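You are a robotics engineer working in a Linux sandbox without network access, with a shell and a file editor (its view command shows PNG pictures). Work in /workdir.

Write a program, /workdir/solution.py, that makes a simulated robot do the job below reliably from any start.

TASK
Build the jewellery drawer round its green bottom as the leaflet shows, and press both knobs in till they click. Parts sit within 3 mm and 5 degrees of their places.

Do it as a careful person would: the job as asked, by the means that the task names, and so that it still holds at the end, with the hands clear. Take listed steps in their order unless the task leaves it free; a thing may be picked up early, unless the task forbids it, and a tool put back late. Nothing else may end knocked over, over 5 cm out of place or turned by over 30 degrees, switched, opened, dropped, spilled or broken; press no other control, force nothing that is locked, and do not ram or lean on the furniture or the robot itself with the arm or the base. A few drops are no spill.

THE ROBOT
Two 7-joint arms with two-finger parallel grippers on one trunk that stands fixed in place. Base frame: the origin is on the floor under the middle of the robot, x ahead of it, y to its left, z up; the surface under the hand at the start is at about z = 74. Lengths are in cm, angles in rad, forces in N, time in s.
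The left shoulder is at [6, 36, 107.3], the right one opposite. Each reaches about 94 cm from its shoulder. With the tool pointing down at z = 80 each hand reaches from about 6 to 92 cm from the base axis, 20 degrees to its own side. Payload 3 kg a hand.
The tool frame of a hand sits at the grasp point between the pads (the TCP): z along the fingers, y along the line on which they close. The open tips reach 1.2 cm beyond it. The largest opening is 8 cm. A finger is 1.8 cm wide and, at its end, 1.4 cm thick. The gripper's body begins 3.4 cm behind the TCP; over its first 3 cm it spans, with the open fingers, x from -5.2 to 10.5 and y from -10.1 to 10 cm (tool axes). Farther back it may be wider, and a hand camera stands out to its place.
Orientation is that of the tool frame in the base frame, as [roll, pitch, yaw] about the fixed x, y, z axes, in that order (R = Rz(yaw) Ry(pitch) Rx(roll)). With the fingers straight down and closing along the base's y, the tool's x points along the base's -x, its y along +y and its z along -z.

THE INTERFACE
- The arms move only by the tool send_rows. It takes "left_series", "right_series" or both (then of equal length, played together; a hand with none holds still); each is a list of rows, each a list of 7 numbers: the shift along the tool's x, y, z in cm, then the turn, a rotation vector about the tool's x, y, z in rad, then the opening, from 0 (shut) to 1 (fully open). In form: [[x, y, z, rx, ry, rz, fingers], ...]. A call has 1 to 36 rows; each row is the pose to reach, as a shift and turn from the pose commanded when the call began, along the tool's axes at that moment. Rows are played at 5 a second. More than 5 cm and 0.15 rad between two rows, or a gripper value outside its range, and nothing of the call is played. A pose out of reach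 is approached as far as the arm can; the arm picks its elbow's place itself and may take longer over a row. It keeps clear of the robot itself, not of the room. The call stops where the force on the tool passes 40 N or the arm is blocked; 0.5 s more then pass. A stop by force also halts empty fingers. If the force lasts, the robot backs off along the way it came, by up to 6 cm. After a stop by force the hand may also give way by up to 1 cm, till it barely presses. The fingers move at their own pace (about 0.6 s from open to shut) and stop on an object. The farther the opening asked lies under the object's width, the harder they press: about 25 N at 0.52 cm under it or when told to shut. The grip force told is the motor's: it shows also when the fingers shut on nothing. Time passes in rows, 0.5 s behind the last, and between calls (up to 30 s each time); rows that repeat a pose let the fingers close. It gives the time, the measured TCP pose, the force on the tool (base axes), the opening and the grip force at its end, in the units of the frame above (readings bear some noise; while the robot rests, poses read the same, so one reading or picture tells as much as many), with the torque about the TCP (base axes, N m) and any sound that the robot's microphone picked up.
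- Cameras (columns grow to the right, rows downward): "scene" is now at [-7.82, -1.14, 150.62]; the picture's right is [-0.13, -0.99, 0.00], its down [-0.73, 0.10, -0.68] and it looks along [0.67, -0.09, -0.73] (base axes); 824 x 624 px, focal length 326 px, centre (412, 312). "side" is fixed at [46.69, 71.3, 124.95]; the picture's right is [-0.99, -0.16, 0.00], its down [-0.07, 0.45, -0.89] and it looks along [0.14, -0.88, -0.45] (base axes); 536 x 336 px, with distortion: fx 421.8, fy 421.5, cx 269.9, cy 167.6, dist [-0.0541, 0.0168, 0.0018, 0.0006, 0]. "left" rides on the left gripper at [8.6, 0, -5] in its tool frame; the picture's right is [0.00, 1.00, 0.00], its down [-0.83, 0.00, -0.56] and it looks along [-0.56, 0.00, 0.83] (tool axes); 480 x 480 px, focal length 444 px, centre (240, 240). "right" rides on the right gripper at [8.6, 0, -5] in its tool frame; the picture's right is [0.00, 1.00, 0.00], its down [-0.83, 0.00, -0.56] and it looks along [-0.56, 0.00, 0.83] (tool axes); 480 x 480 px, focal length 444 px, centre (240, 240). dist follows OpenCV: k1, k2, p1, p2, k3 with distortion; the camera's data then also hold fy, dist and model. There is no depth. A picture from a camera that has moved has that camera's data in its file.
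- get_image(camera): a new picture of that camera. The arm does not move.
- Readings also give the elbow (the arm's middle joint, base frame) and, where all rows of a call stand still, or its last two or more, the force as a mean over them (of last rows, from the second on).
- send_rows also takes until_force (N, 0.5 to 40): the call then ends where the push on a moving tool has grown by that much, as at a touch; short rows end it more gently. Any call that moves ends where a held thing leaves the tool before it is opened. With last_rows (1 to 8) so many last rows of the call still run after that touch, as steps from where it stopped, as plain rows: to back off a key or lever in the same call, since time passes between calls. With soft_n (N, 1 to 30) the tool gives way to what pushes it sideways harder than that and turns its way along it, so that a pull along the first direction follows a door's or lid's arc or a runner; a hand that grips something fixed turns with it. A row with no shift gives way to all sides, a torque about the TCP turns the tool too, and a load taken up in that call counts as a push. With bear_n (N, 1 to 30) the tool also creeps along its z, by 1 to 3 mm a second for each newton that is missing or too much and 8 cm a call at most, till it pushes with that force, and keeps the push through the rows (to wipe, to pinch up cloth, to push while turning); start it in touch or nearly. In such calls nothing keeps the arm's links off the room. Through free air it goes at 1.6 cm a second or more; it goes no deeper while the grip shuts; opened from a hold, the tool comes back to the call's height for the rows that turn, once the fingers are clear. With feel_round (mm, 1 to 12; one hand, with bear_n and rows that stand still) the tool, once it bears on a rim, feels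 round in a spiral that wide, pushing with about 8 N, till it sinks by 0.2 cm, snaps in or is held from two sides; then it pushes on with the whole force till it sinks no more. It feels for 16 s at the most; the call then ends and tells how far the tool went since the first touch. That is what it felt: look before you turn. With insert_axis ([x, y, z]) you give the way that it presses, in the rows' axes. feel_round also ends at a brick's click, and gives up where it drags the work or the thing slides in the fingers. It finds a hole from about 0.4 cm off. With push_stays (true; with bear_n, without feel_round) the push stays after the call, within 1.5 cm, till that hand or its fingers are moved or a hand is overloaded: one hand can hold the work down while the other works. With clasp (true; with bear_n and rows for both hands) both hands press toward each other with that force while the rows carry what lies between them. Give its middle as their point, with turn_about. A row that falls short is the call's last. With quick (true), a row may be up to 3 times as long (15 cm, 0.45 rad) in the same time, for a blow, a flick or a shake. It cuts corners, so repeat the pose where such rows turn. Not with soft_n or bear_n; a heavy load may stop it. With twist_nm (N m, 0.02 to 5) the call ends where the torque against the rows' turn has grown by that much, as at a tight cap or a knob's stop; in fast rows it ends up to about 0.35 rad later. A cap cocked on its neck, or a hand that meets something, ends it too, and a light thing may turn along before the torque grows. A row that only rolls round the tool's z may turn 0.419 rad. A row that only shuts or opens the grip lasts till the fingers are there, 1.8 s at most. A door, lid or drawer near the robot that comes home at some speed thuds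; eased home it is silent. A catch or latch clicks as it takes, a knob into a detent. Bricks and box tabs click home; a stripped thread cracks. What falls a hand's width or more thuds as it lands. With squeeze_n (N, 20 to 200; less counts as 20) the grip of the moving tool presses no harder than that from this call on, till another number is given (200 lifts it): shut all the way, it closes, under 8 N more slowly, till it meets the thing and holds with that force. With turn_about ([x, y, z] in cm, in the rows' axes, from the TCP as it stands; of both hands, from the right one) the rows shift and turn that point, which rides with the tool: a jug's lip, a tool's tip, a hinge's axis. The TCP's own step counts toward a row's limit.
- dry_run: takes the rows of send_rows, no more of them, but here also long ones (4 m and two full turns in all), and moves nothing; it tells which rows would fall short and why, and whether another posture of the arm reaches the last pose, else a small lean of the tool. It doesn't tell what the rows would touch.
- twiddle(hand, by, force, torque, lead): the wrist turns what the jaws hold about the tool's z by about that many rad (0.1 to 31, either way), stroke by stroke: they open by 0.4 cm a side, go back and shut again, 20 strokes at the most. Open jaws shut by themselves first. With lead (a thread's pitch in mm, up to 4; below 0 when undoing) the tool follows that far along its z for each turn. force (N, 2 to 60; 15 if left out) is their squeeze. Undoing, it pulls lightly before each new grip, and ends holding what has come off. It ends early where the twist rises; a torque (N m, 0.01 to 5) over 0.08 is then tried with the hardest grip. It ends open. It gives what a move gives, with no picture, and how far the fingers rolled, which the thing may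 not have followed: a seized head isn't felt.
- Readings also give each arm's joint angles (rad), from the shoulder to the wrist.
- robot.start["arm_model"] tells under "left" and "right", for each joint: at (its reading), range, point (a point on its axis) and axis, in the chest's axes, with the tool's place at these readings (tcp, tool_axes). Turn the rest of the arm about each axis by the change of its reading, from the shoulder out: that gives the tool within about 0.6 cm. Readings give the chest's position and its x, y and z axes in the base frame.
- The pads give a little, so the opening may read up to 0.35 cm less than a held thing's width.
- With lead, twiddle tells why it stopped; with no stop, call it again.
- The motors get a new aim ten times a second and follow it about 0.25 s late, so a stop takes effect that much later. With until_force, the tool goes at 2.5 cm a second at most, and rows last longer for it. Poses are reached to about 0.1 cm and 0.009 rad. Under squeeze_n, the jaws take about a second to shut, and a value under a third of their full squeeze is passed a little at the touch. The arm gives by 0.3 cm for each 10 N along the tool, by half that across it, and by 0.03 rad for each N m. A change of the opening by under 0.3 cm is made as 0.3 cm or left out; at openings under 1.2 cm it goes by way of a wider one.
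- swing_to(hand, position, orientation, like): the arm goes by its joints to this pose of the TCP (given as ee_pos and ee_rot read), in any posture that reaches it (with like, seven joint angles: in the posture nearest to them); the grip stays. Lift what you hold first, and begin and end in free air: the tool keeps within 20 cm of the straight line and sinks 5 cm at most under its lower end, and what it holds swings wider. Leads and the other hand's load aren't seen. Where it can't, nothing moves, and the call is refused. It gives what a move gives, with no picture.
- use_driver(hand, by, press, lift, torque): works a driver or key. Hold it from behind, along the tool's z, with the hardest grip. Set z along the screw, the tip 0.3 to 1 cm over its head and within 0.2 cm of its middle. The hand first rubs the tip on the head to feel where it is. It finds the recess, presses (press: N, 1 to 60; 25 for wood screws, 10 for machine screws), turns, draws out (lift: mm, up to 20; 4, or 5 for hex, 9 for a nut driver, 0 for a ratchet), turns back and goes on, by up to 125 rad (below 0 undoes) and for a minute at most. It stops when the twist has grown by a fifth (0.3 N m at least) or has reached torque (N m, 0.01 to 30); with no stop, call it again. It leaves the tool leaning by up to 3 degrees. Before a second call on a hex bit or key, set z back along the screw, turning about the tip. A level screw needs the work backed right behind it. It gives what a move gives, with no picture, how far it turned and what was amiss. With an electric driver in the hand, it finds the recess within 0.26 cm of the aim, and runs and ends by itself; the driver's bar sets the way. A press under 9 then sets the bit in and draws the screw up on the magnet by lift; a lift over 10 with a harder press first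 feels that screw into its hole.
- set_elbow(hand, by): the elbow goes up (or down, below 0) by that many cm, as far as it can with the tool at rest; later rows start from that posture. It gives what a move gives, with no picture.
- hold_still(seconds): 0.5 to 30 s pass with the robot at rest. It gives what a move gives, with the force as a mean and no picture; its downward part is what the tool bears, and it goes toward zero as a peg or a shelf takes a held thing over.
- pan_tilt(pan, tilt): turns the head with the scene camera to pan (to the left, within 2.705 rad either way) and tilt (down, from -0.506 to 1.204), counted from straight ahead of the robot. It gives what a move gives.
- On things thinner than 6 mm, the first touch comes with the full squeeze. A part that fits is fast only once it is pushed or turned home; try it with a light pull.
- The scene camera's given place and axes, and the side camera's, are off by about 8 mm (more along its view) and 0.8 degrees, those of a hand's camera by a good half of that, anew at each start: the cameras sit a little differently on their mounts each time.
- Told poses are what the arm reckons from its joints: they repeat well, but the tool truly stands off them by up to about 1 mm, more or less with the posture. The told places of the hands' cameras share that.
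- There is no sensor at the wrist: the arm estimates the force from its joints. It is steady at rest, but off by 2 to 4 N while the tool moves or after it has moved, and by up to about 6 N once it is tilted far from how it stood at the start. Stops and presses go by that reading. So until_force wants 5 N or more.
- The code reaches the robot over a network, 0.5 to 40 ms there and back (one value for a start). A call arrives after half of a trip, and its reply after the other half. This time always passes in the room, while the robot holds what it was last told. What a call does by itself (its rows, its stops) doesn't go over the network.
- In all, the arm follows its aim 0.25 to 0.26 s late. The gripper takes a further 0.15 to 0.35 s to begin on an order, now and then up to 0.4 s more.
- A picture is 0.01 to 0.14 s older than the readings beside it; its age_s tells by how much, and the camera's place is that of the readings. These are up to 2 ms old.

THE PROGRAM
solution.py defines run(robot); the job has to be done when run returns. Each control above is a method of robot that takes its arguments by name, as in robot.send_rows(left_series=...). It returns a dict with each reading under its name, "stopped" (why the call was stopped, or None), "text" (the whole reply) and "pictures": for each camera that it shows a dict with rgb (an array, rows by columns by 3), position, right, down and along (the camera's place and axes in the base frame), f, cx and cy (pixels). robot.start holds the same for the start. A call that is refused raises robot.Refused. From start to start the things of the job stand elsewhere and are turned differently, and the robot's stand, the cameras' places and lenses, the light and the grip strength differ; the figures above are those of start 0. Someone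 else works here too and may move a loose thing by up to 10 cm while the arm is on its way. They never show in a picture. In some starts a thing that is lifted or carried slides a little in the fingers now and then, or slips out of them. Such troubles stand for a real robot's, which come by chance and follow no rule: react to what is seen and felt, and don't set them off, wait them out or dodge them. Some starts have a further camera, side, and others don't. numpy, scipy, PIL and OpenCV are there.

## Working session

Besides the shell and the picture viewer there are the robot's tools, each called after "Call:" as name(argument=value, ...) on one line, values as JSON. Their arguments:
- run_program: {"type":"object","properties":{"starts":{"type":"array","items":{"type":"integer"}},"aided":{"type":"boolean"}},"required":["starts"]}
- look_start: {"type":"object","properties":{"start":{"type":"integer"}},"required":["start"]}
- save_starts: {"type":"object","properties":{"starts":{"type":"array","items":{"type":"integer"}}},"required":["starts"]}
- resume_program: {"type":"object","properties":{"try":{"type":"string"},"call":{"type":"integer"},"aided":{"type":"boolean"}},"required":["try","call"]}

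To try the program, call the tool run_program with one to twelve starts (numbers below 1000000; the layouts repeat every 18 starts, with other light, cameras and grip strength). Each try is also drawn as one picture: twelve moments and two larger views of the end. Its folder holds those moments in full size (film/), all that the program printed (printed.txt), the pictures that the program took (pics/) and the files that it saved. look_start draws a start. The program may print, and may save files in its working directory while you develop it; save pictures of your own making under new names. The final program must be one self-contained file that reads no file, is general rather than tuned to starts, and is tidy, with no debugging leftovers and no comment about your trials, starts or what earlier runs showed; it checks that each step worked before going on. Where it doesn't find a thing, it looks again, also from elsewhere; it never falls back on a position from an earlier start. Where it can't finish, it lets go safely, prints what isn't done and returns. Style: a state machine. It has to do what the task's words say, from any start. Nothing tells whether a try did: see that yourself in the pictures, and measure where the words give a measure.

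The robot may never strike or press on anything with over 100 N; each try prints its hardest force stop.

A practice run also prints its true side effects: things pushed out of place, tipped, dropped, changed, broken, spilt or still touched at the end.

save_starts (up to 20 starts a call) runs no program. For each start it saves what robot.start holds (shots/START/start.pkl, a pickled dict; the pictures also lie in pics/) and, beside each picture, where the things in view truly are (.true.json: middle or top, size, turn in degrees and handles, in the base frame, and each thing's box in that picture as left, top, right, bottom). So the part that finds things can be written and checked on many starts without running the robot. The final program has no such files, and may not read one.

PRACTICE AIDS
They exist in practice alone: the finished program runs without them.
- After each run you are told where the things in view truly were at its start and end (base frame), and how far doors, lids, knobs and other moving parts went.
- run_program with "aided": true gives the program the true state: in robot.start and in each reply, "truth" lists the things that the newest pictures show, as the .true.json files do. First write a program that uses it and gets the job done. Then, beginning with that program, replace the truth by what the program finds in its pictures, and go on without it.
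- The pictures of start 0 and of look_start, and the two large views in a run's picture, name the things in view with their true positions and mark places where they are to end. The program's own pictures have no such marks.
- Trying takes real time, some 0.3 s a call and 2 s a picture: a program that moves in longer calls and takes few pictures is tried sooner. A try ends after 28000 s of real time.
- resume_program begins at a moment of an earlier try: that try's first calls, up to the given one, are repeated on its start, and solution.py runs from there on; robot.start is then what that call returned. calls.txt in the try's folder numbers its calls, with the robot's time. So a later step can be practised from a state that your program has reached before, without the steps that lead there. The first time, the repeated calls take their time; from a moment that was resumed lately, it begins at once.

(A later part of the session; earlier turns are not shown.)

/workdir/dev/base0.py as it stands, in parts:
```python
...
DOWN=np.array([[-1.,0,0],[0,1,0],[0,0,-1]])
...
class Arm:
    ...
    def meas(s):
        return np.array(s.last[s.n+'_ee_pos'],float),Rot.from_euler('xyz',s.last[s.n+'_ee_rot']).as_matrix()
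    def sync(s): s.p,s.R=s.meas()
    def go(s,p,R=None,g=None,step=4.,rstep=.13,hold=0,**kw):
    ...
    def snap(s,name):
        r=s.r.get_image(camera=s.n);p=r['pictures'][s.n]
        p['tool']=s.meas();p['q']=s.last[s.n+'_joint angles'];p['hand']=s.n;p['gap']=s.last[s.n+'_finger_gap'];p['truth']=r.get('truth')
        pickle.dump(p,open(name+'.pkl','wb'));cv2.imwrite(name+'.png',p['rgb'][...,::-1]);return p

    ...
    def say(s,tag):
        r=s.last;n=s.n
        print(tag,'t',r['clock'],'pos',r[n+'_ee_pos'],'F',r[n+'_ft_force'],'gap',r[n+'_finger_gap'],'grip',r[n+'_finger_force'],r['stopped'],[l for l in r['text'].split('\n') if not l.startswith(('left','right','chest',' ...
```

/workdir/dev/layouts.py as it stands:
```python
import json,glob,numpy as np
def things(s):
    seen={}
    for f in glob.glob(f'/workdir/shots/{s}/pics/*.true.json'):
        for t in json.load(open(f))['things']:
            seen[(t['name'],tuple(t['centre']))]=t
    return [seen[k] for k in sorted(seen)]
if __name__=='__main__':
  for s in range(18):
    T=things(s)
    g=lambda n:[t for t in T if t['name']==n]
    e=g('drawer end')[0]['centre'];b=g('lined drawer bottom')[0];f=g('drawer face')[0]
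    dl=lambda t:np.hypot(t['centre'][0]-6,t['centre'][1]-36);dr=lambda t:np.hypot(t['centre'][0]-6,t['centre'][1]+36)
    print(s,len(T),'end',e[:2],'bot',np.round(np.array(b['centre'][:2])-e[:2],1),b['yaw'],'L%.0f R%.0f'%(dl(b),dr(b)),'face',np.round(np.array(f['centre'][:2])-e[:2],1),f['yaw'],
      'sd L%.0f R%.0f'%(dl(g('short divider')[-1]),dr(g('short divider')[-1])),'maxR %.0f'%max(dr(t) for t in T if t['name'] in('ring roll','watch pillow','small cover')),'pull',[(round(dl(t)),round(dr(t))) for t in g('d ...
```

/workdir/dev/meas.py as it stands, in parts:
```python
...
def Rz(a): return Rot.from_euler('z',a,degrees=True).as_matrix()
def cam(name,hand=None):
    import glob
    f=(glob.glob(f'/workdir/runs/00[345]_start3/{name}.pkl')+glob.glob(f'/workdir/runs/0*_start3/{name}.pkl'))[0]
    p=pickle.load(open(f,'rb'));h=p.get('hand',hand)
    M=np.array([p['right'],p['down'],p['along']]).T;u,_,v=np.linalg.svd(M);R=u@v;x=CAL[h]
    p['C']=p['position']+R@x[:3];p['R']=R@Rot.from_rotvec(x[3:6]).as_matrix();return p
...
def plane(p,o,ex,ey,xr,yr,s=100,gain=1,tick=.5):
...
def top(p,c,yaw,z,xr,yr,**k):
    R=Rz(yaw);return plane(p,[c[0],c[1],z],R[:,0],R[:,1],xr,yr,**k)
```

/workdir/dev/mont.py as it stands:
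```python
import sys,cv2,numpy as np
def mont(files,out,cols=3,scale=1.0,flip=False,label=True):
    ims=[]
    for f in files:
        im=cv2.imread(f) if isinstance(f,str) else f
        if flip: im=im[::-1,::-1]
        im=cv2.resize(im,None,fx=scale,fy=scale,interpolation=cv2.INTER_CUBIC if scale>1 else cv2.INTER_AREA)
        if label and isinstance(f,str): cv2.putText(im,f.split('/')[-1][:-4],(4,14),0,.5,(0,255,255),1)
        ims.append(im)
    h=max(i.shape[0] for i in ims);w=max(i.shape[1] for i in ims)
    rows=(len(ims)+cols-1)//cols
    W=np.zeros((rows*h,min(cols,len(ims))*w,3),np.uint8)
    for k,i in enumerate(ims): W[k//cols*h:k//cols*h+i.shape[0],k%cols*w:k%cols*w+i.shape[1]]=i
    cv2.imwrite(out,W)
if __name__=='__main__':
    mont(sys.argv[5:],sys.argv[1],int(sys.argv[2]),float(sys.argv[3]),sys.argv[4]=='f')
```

View /workdir/tmp/a.png

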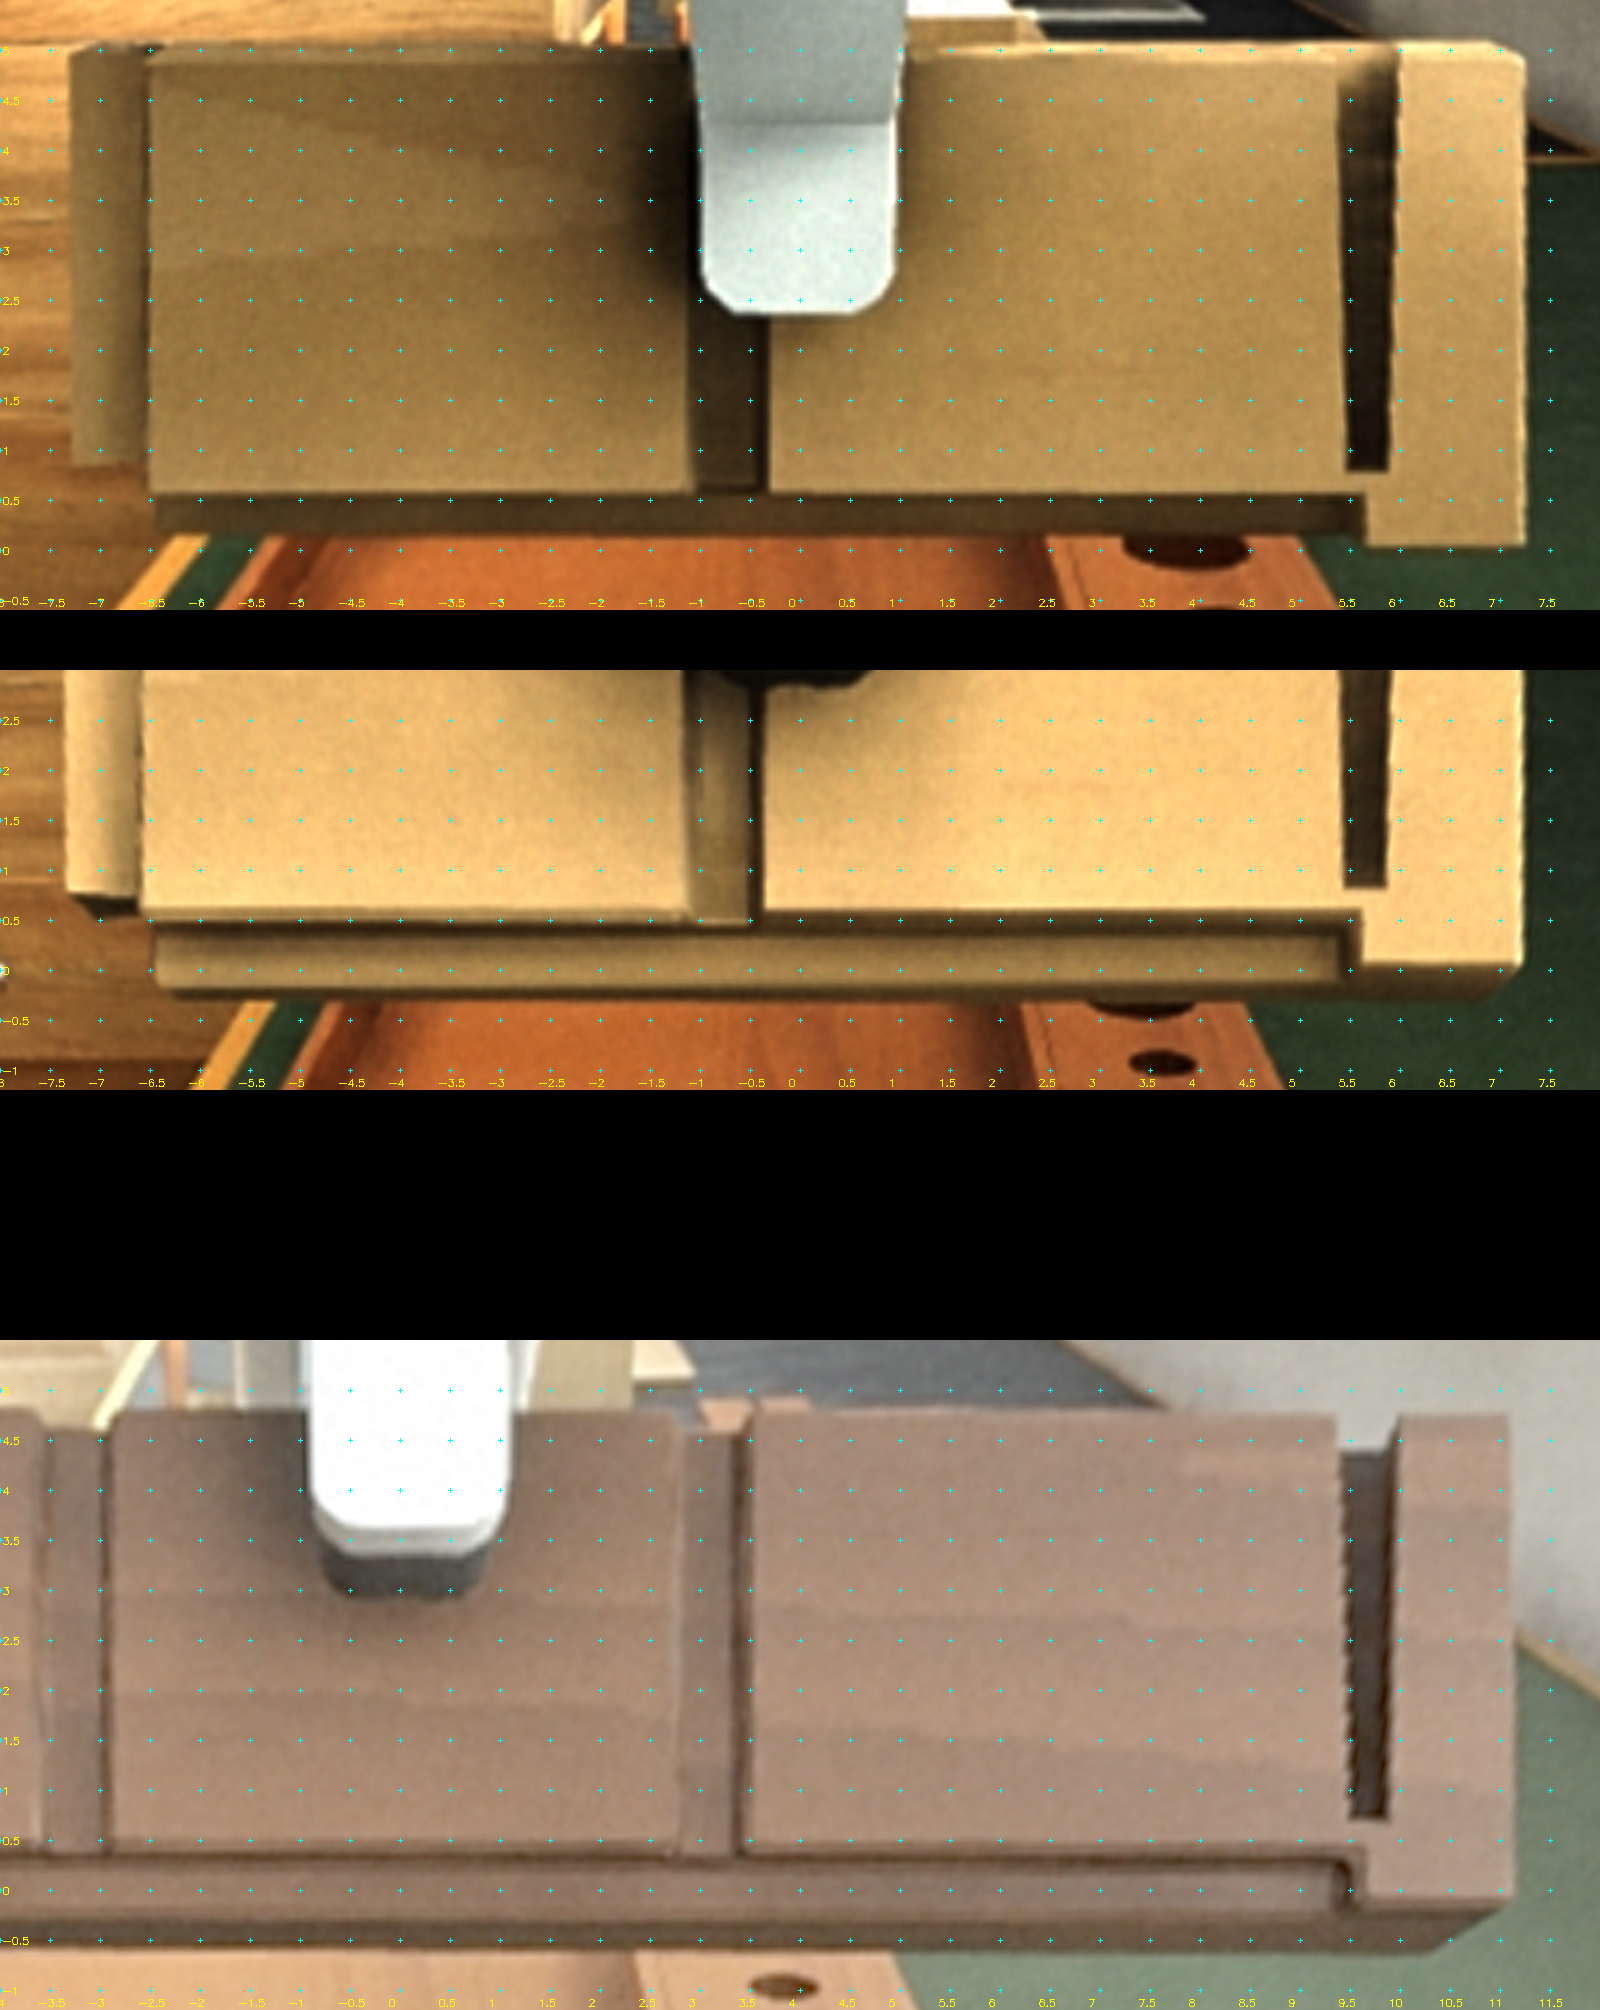

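View /workdir/tmp/b.png

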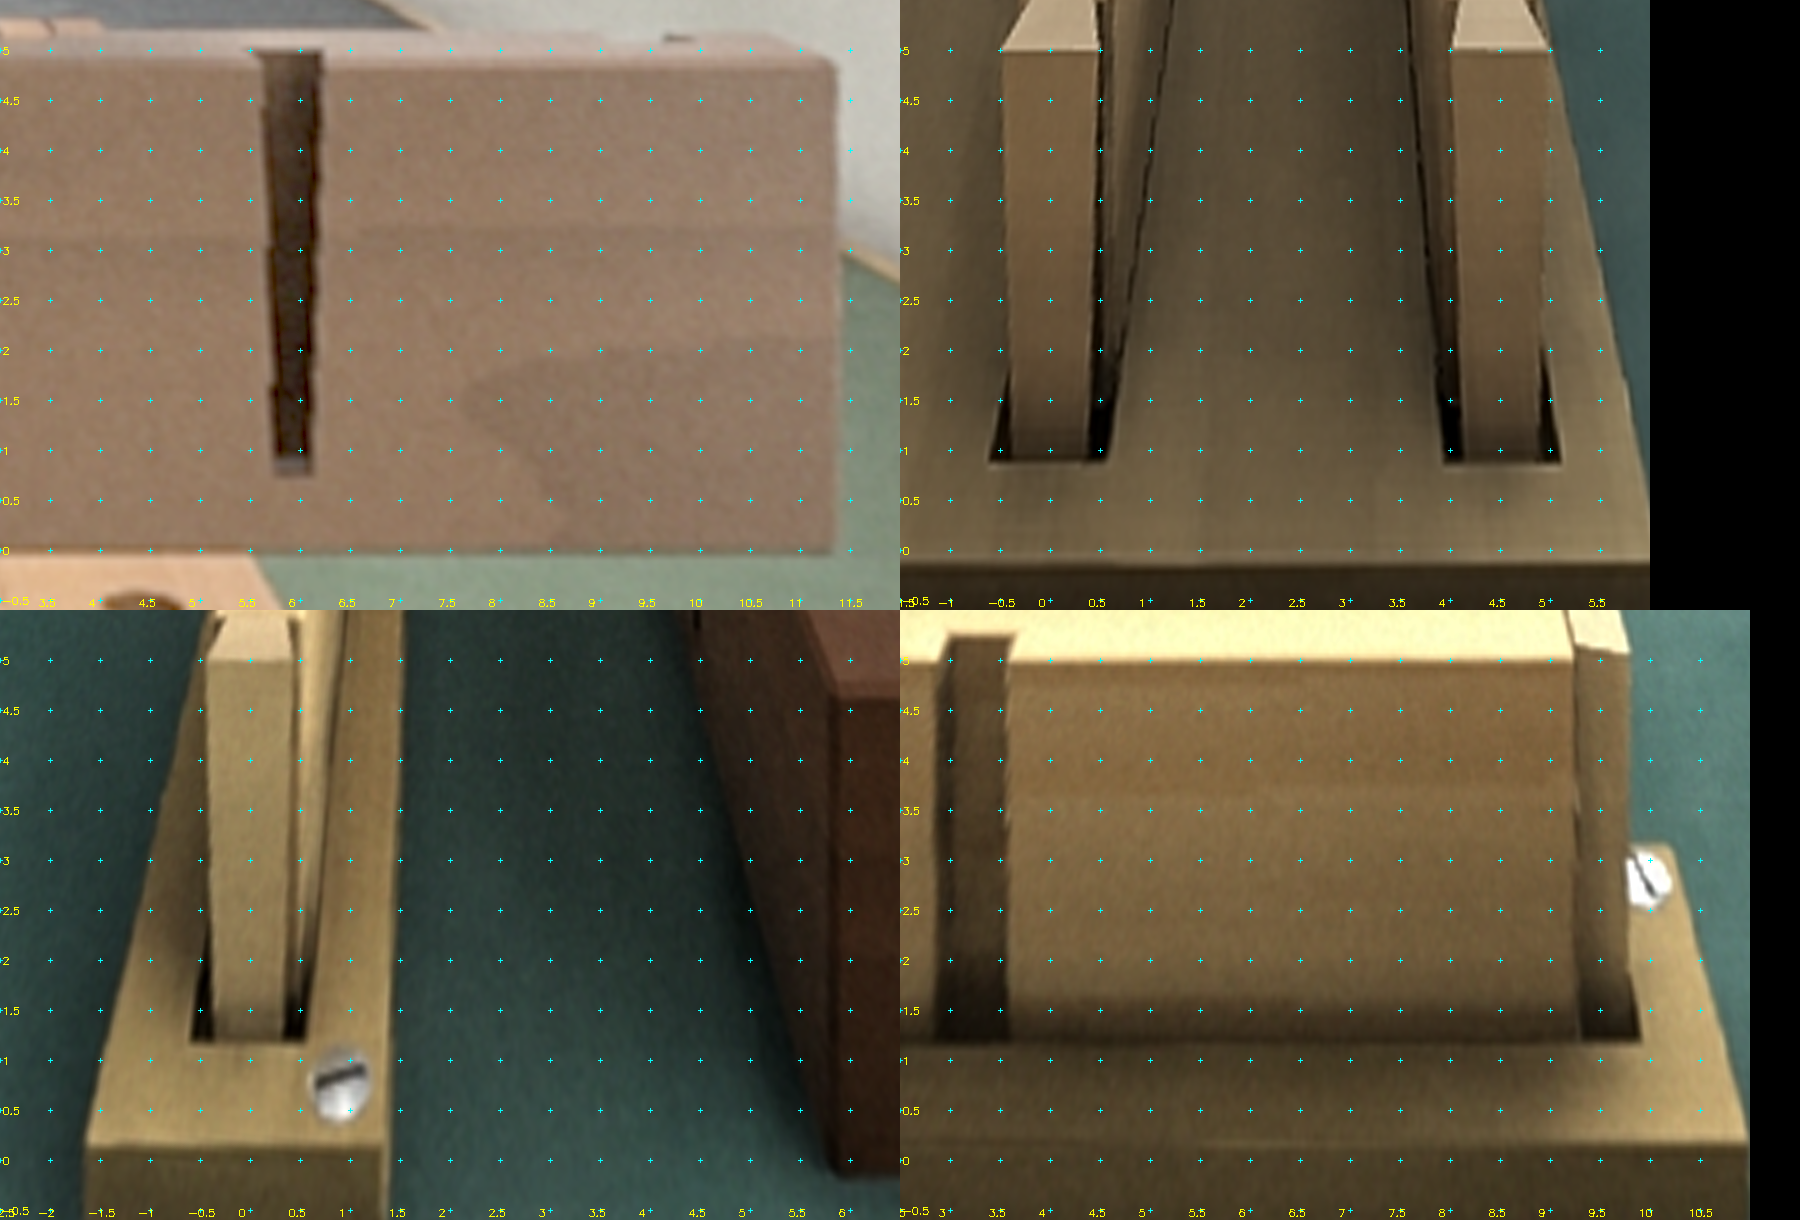

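```bash
cd /workdir; python3 - <<'EOF'
import sys;sys.path.insert(0,'/workdir/dev')
from meas import *
X,Y,Z=np.eye(3)
a=top(cam('pull_top'),(51.2,16.1),120,78.2,(-1.5,1.5),(-1.5,1.5),s=150,gain=1)
b=top(cam('pull_top'),(50.0,11.2),-20,78.2,(-1.5,1.5),(-1.5,1.5),s=150,gain=1)
c=top(cam('knob_top'),(44.5,-20.3),0,74.75,(-1.5,1.5),(-1.5,1.5),s=150,gain=2)
d=top(cam('cov_top'),(51.9,-25.2),-18,75,(-3.75,3.75),(-3.75,3.75),s=60,gain=.6)
e=top(cam('pil_top'),(54.7,-39.1),51,74.4,(-3.75,3.75),(-3.75,3.75),s=60,gain=1)
R=Rz(-18)
f=plane(cam('cov_b','right'),np.array([51.9,-25.2,74])+R@[0,-2.75,0],R[:,0],Z,(-3.75,3.75),(-1,3),s=60,gain=.8)
g=plane(cam('cov_a','right'),np.array([51.9,-25.2,74])+R@[-3.3,0,0],-R[:,1],Z,(-3.75,3.75),(-1,2.5),s=60,gain=.8)
R=Rz(39)
h=plane(cam('roll_end','right'),np.array([69.8,-24.5,74])+R@[-2.85,0,0],-R[:,1],Z,(-1.9,1.9),(-.5,3.3),s=118,gain=1.8)
R=Rz(51)
i=plane(cam('pil_a','right'),np.array([54.7,-39.1,74])+R@[0,2.5,0],-R[:,0],Z,(-3.75,3.75),(-2,5.5),s=60,gain=1.4)
j=plane(cam('pil_b','right'),np.array([54.7,-39.1,74])+R@[-1.3,0,0],-R[:,1],Z,(-3.75,3.75),(-2,5.5),s=60,gain=1.4)
k=top(cam('pil_top'),(54.7,-39.1),51,77.1,(-3.75,3.75),(-3.75,3.75),s=60,gain=1)
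l=plane(cam('grip_c'),[60-.9,10,95],-Y*0+X,Z,(-3,3),(-2,4),s=75) if 0 else plane(cam('grip_c'),[60,10-.9,95],X,Z,(-1,5),(-2,4),s=75)
mont([a,b,c,d,e,np.vstack([f,g]),h,i,j,k,l],'tmp/a.png',4)
EOF
```

```text
(no output)
```

View /workdir/tmp/a.png

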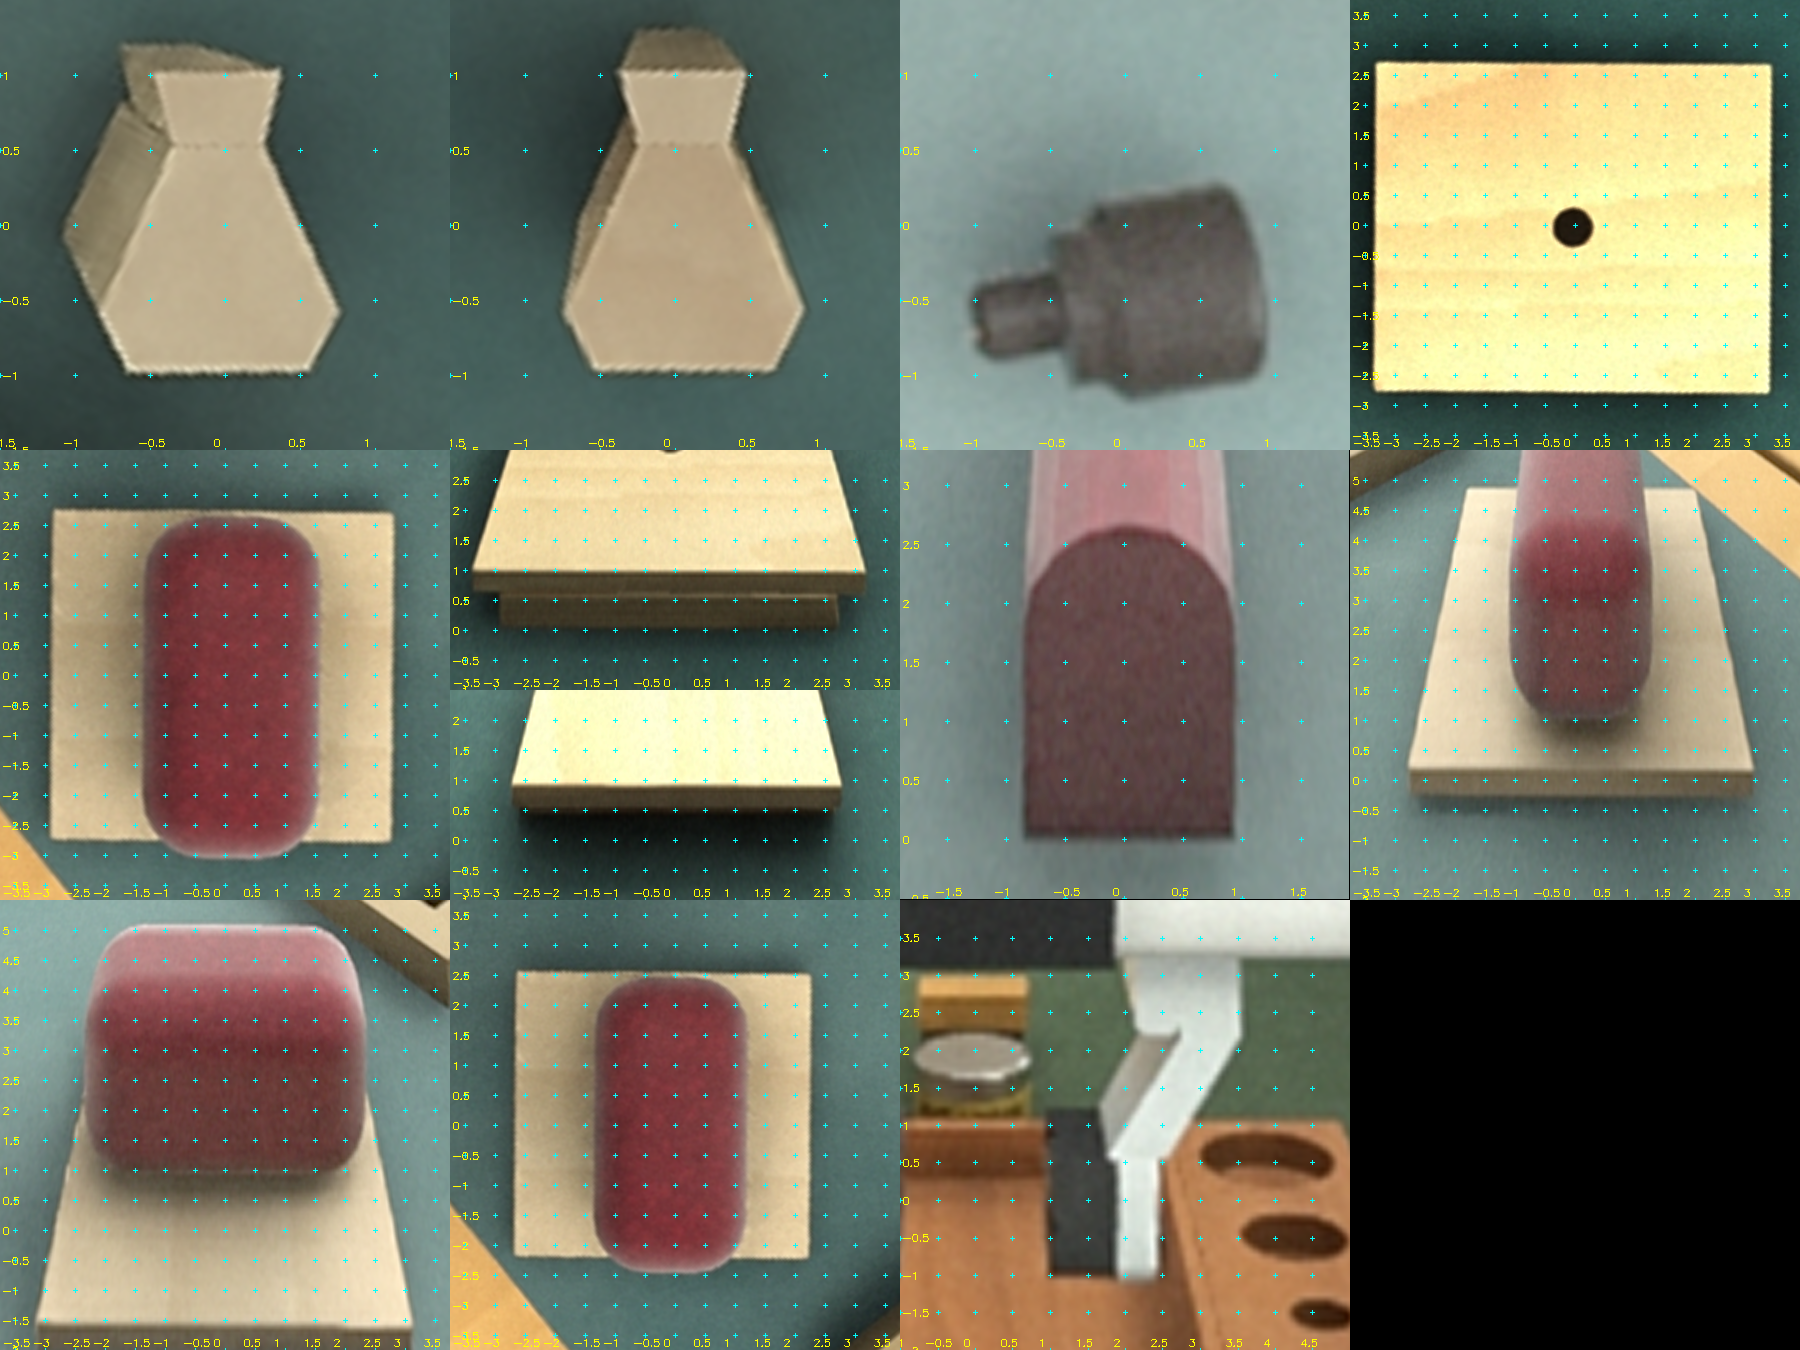

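```bash
cd /workdir; python3 - <<'EOF'
import sys;sys.path.insert(0,'/workdir/dev')
from meas import *
X,Y,Z=np.eye(3)
a=top(cam('Lcal4'),(68.3,16.5),0,75.3,(-10,10),(-10,10),s=45,gain=1.2,tick=1)
b=top(cam('Lcal0'),(68.3,16.5),0,75.3,(-10,10),(-10,10),s=45,gain=1.2,tick=1)
c=top(cam('ld_top'   ,'left'),(55.8,17.5),-90,75.3,(-11.2,11.2),(-2,2),s=80,gain=1.2,tick=.5)
d=plane(cam('ld_a','left'),[55.5,17.5,74.3],-Y,Z,(-11.2,0),(-1.5,3.2),s=80,gain=1.2)
e=top(cam('jig_top'),(62,-36),-90,75.0,(-5.6,5.6),(-2.3,2.4),s=80,gain=1)
im=np.vstack([np.hstack([a,b])[:,:1792],c[:,:1792],np.hstack([d[:376,:896],e[:376,:896]])])
cv2.imwrite('tmp/a.png',im)
# triangulation helper on hand-picked (flipped, x1.3) pixels
def ray(p,u,v,sc=1.3):
    u=479-((u+.5)/sc-.5);v=479-((v+.5)/sc-.5);r=p['R']@[(u-239.5)/444,(v-239.5)/444,1];return p['C'],r/np.linalg.norm(r)
def onz(p,u,v,z,sc=1.3):
    o,r=ray(p,u,v,sc);return o+r*(z-o[2])/r[2]
def height(p,foot,head,sc=1.3):
    f=onz(p,*foot,74,sc);o,r=ray(p,*head,sc);t=(f-o)[:2]@r[:2]/(r[:2]@r[:2]);print(np.round(f,2),np.round(o+r*t,2))
height(cam('side_front','left'),(1657-1248,412),(1660-1248,389))
height(cam('side_fromR','left'),(738-624,379),(734-624,362))
height(cam('side_fromR','left'),(1129-624,379),(1134-624,361))
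height(cam('ld_a','left'),(754-624,1003-624),(749-624,982-624))
height(cam('faceend_side','right'),(813-624,1038-624),(806-624,1010-624))
height(cam('faceend_side','right'),(896-624,1035-624),(897-624,1007-624))
height(cam('jig_a','right'),(1098-960,765-480),(1093-960,745-480),1)
height(cam('jig_a','right'),(1307-960,765-480),(1311-960,744-480),1)
height(cam('bot_a','right'),(1671-1248,953-624),(1672-1248,941-624))
EOF
```

```text
[60.17  8.55 74.  ] [60.18  8.6  75.24]
[59.99  8.67 74.  ] [60.11  8.74 75.15]
[76.63  8.68 74.  ] [76.53  8.74 75.24]
[54.64 27.98 74.  ] [54.66 27.93 75.04]
[ 44.79 -17.59  74.  ] [ 44.79 -17.59  75.5 ]
[ 47.55 -17.66  74.  ] [ 47.65 -17.65  75.49]
[ 60.48 -32.03  74.  ] [ 60.48 -32.03  75.14]
[ 60.46 -40.05  74.  ] [ 60.48 -40.    75.18]
[ 63.05 -14.47  74.  ] [ 63.06 -14.44  74.47]
```

View /workdir/tmp/a.png

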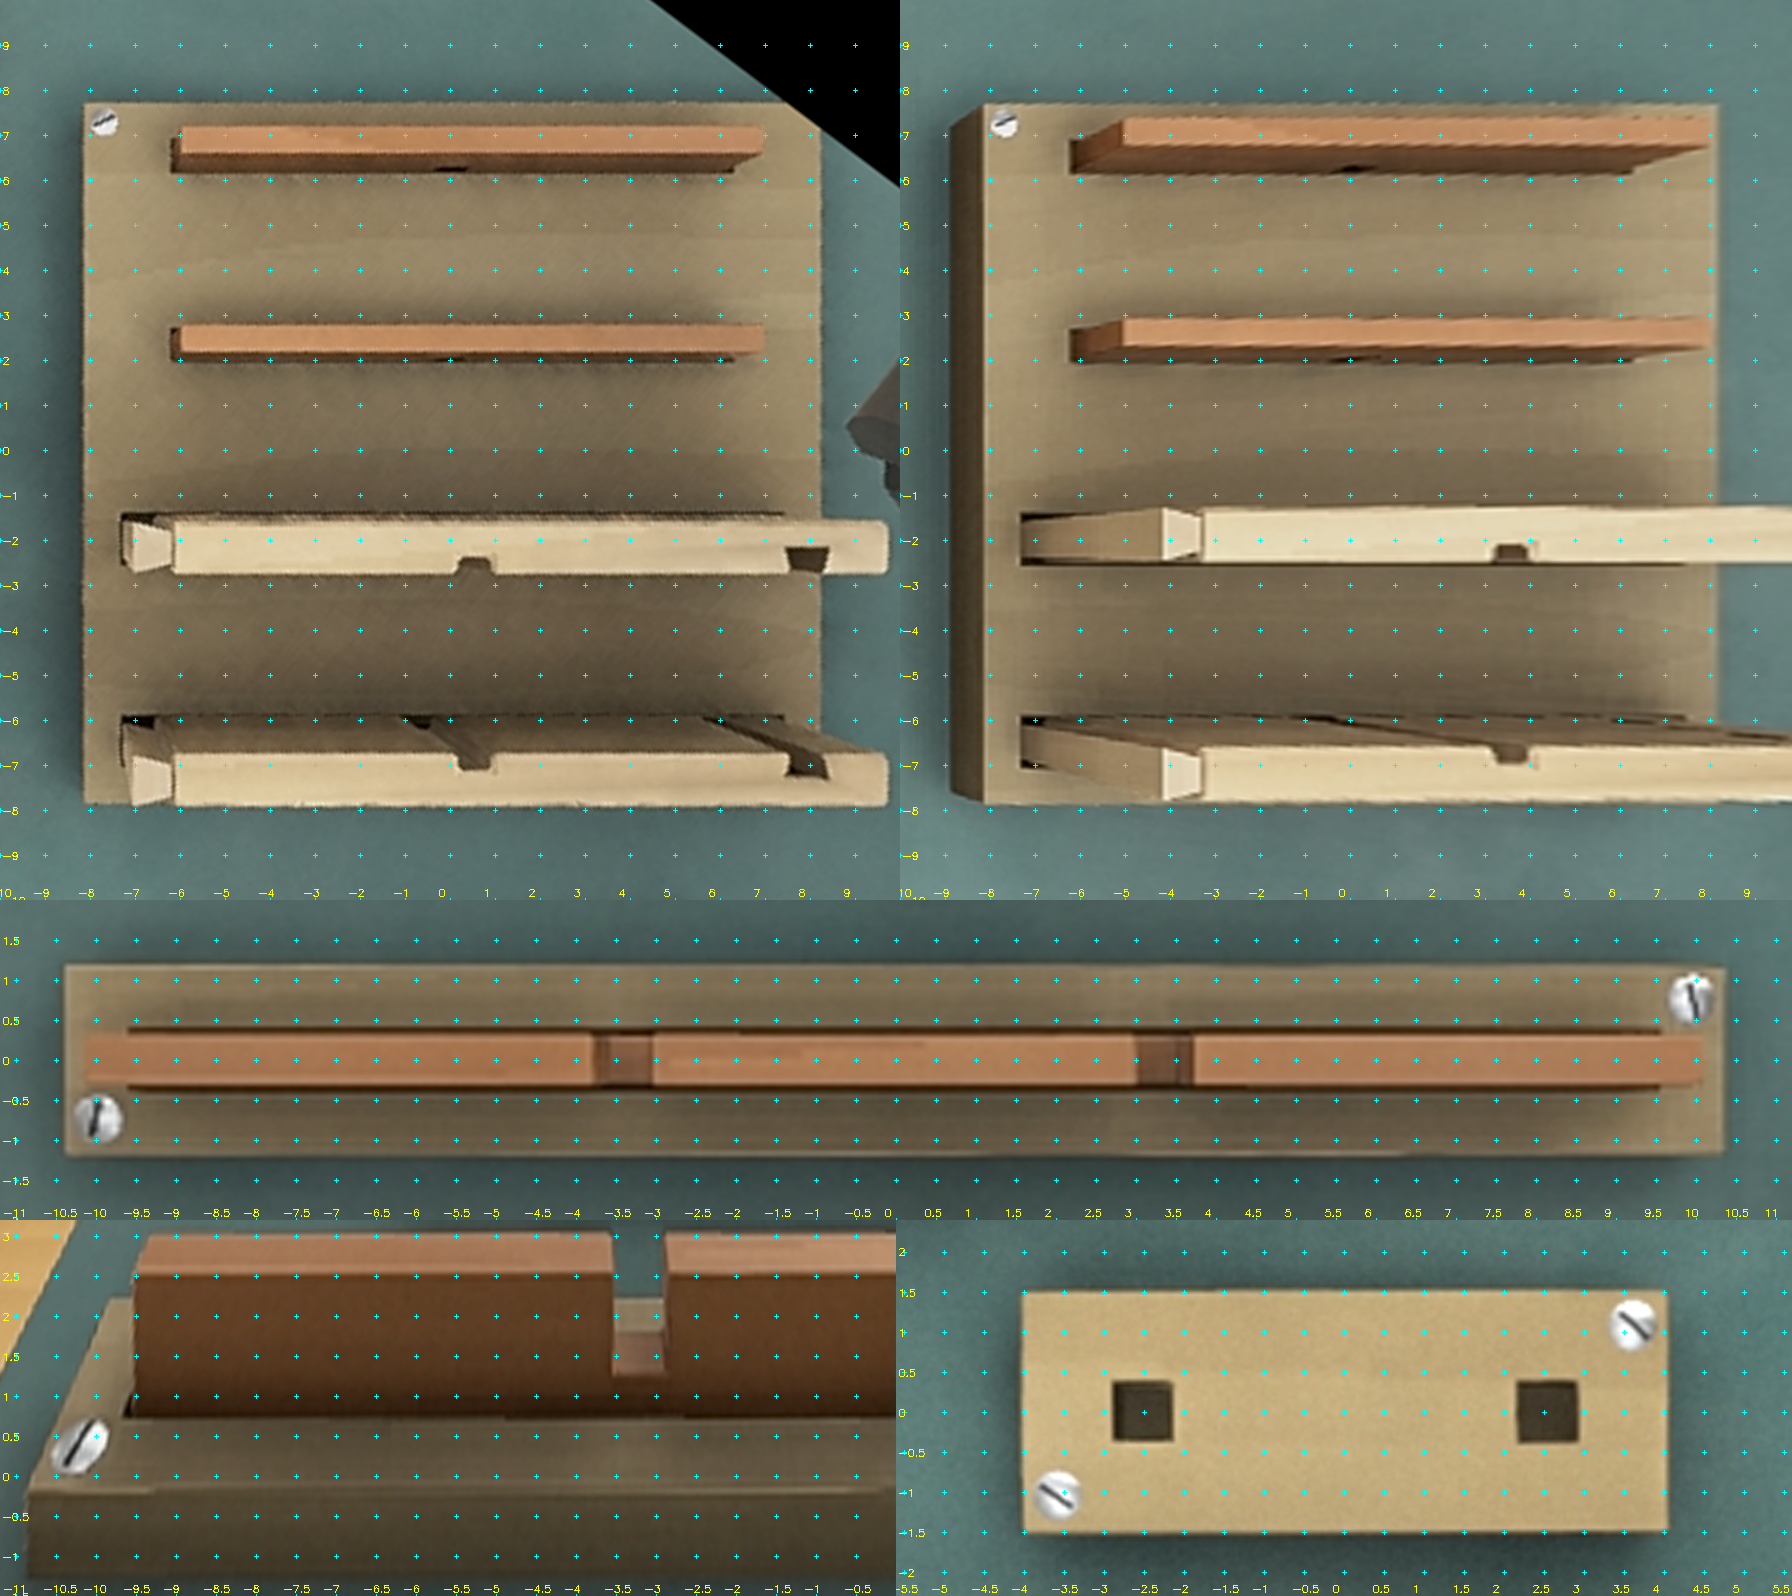

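```bash
cd /workdir
python3 - <<'EOF'
import sys;sys.path.insert(0,'/workdir/dev')
from meas import *
X,Y,Z=np.eye(3)
a=plane(cam('grip_a'),[60,10,95],X,Z,(-13,8),(-2,13),s=45,tick=1)
b=plane(cam('face_a'),[60,10,95],X,Z,(-13,8),(-2,13),s=45,tick=1)
c=plane(cam('grip_b'),[60,10-2,95],X,Z,(-11.5,9.5),(-2,13),s=45,tick=1)
d=plane(cam('face_under'),[60,10,95],X,Rot.from_euler('x',-.7).as_matrix()@Z,(-13,8),(-2,13),s=45,tick=1)
mont([a,b,c,d],'tmp/a.png',2,.8)
EOF
```

```text
(no output)
```

View /workdir/tmp/a.png

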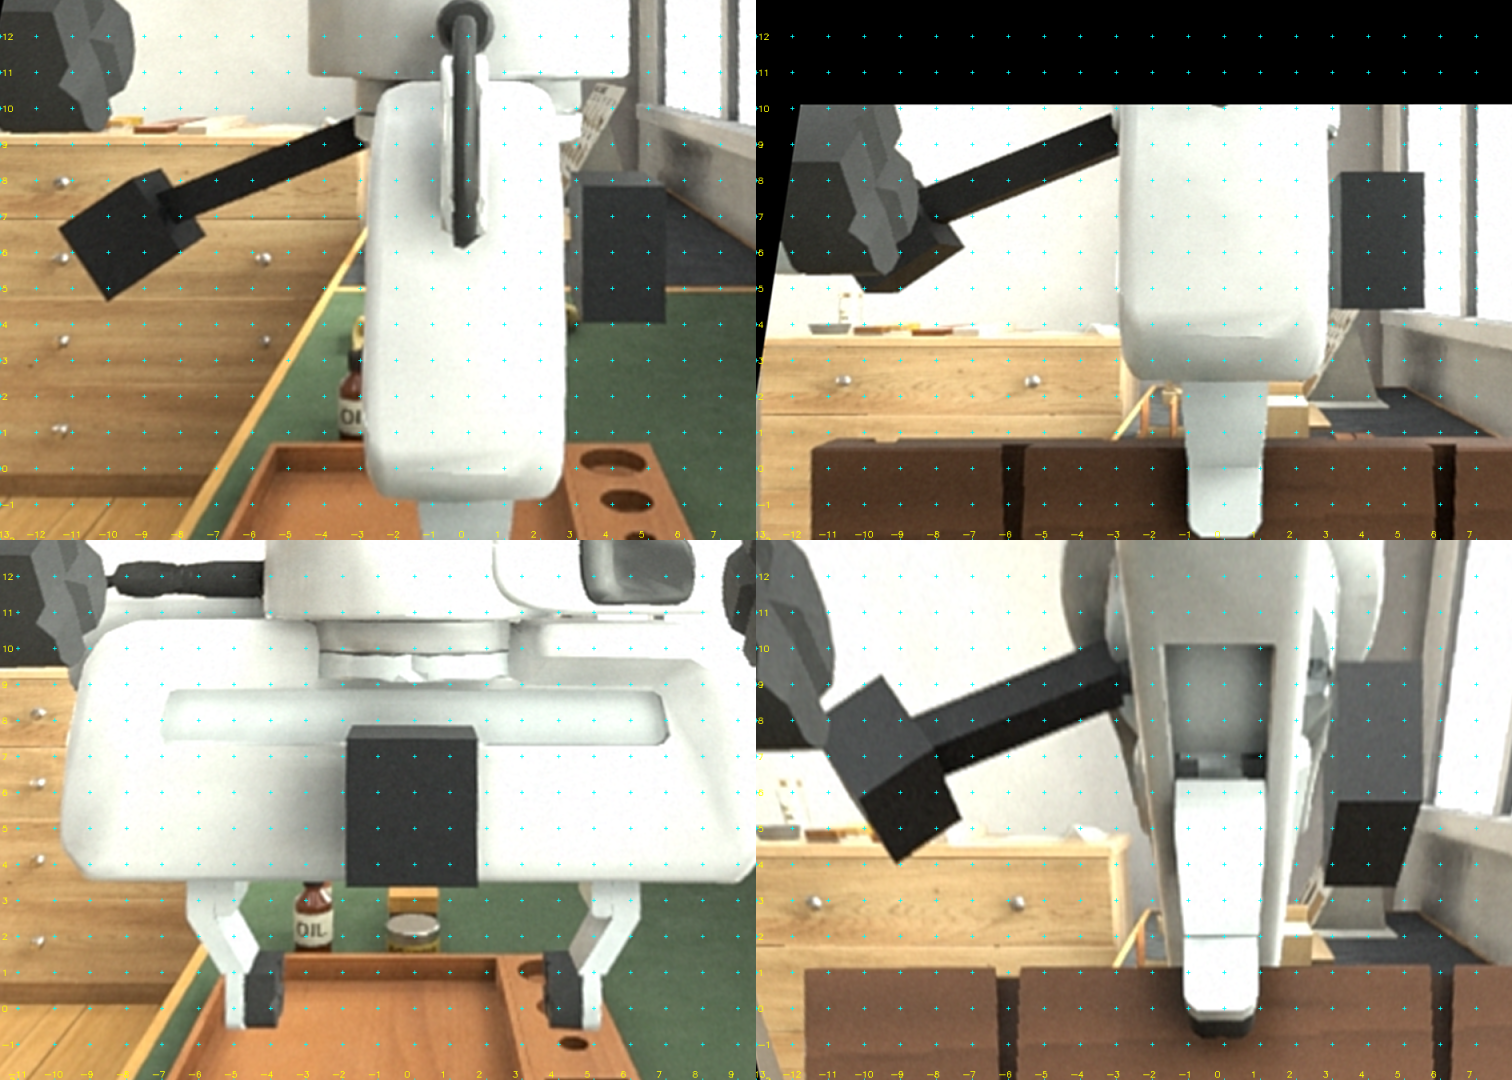

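```bash
cd /workdir
cat > dev/ex4.py <<'EOF'
def run(robot):
    L=Arm(robot,'left');R=Arm(robot,'right')
    np.set_printoptions(precision=3,suppress=True,linewidth=150)
    def err(A,p,Q):
        m,M=A.meas();return np.r_[(m-p)*10,Rot.from_matrix(M@Q.T).as_rotvec()*1000]
    R.go([42,-48,108])
    for p,yaw in [([65,-2,86],0),([55,15,86],-1.57),([68,-8,86],-3.0)]:
        p=np.array(p,float);Q=Rz(yaw)@DOWN
        L.go(p,Q);print('arrive',err(L,p,Q))
        for k in range(3): L.last=robot.hold_still(seconds=.5);print('  hold',err(L,p,Q))
        for k in range(4):
            L.sync();L.go(p,Q);print('  corr',err(L,p,Q))
        for d in ([.03,0,0],[0,.03,0],[-.03,0,0],[0,-.03,0],[0,0,-2],[0,0,-2],[1,0,0],[0,1,0],[0,0,2]):
            p=p+d;L.go(p,Q,step=.5);print('  step',d,err(L,p,Q),L.last['left_ft_force'])
        p=p+[0,0,-3];L.go(p,Q,step=.5,until_force=6);print('  guarded',err(L,p,Q),L.last['left_ft_force'])
    L.go([60,5,86],DOWN,g=0)
    L.go([60,5,77],step=1);L.say('above')
    L.go([60,5,74],step=.2,until_force=6);L.say('touch')
    L.last=robot.hold_still(seconds=1);L.say('rest')
    L.go(L.p+[0,0,2]);L.say('up')
    L.go([68.6,-4.4,80],g=1);L.go([68.6,-4.4,76.2],hold=1);L.go([68.6,-4.4,74],step=.2,until_force=6);L.say('touch bottom')
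    r=robot.send_rows(left_series=[[0,0,0,0,0,0,1]]*4,bear_n=8);L.last=r;L.say('bear');L.sync()
    rows=[[4*k/20,5*k/20,0,0,0,.4*k/20,1] for k in range(1,21)]
    r=robot.send_rows(left_series=rows,bear_n=8);L.last=r;L.say('drag');L.sync()
    L.go(L.p+[0,0,10]);L.say('up');L.snap('after')
EOF
cat dev/base0.py dev/ex4.py > solution.py
```

```text
(no output)
```

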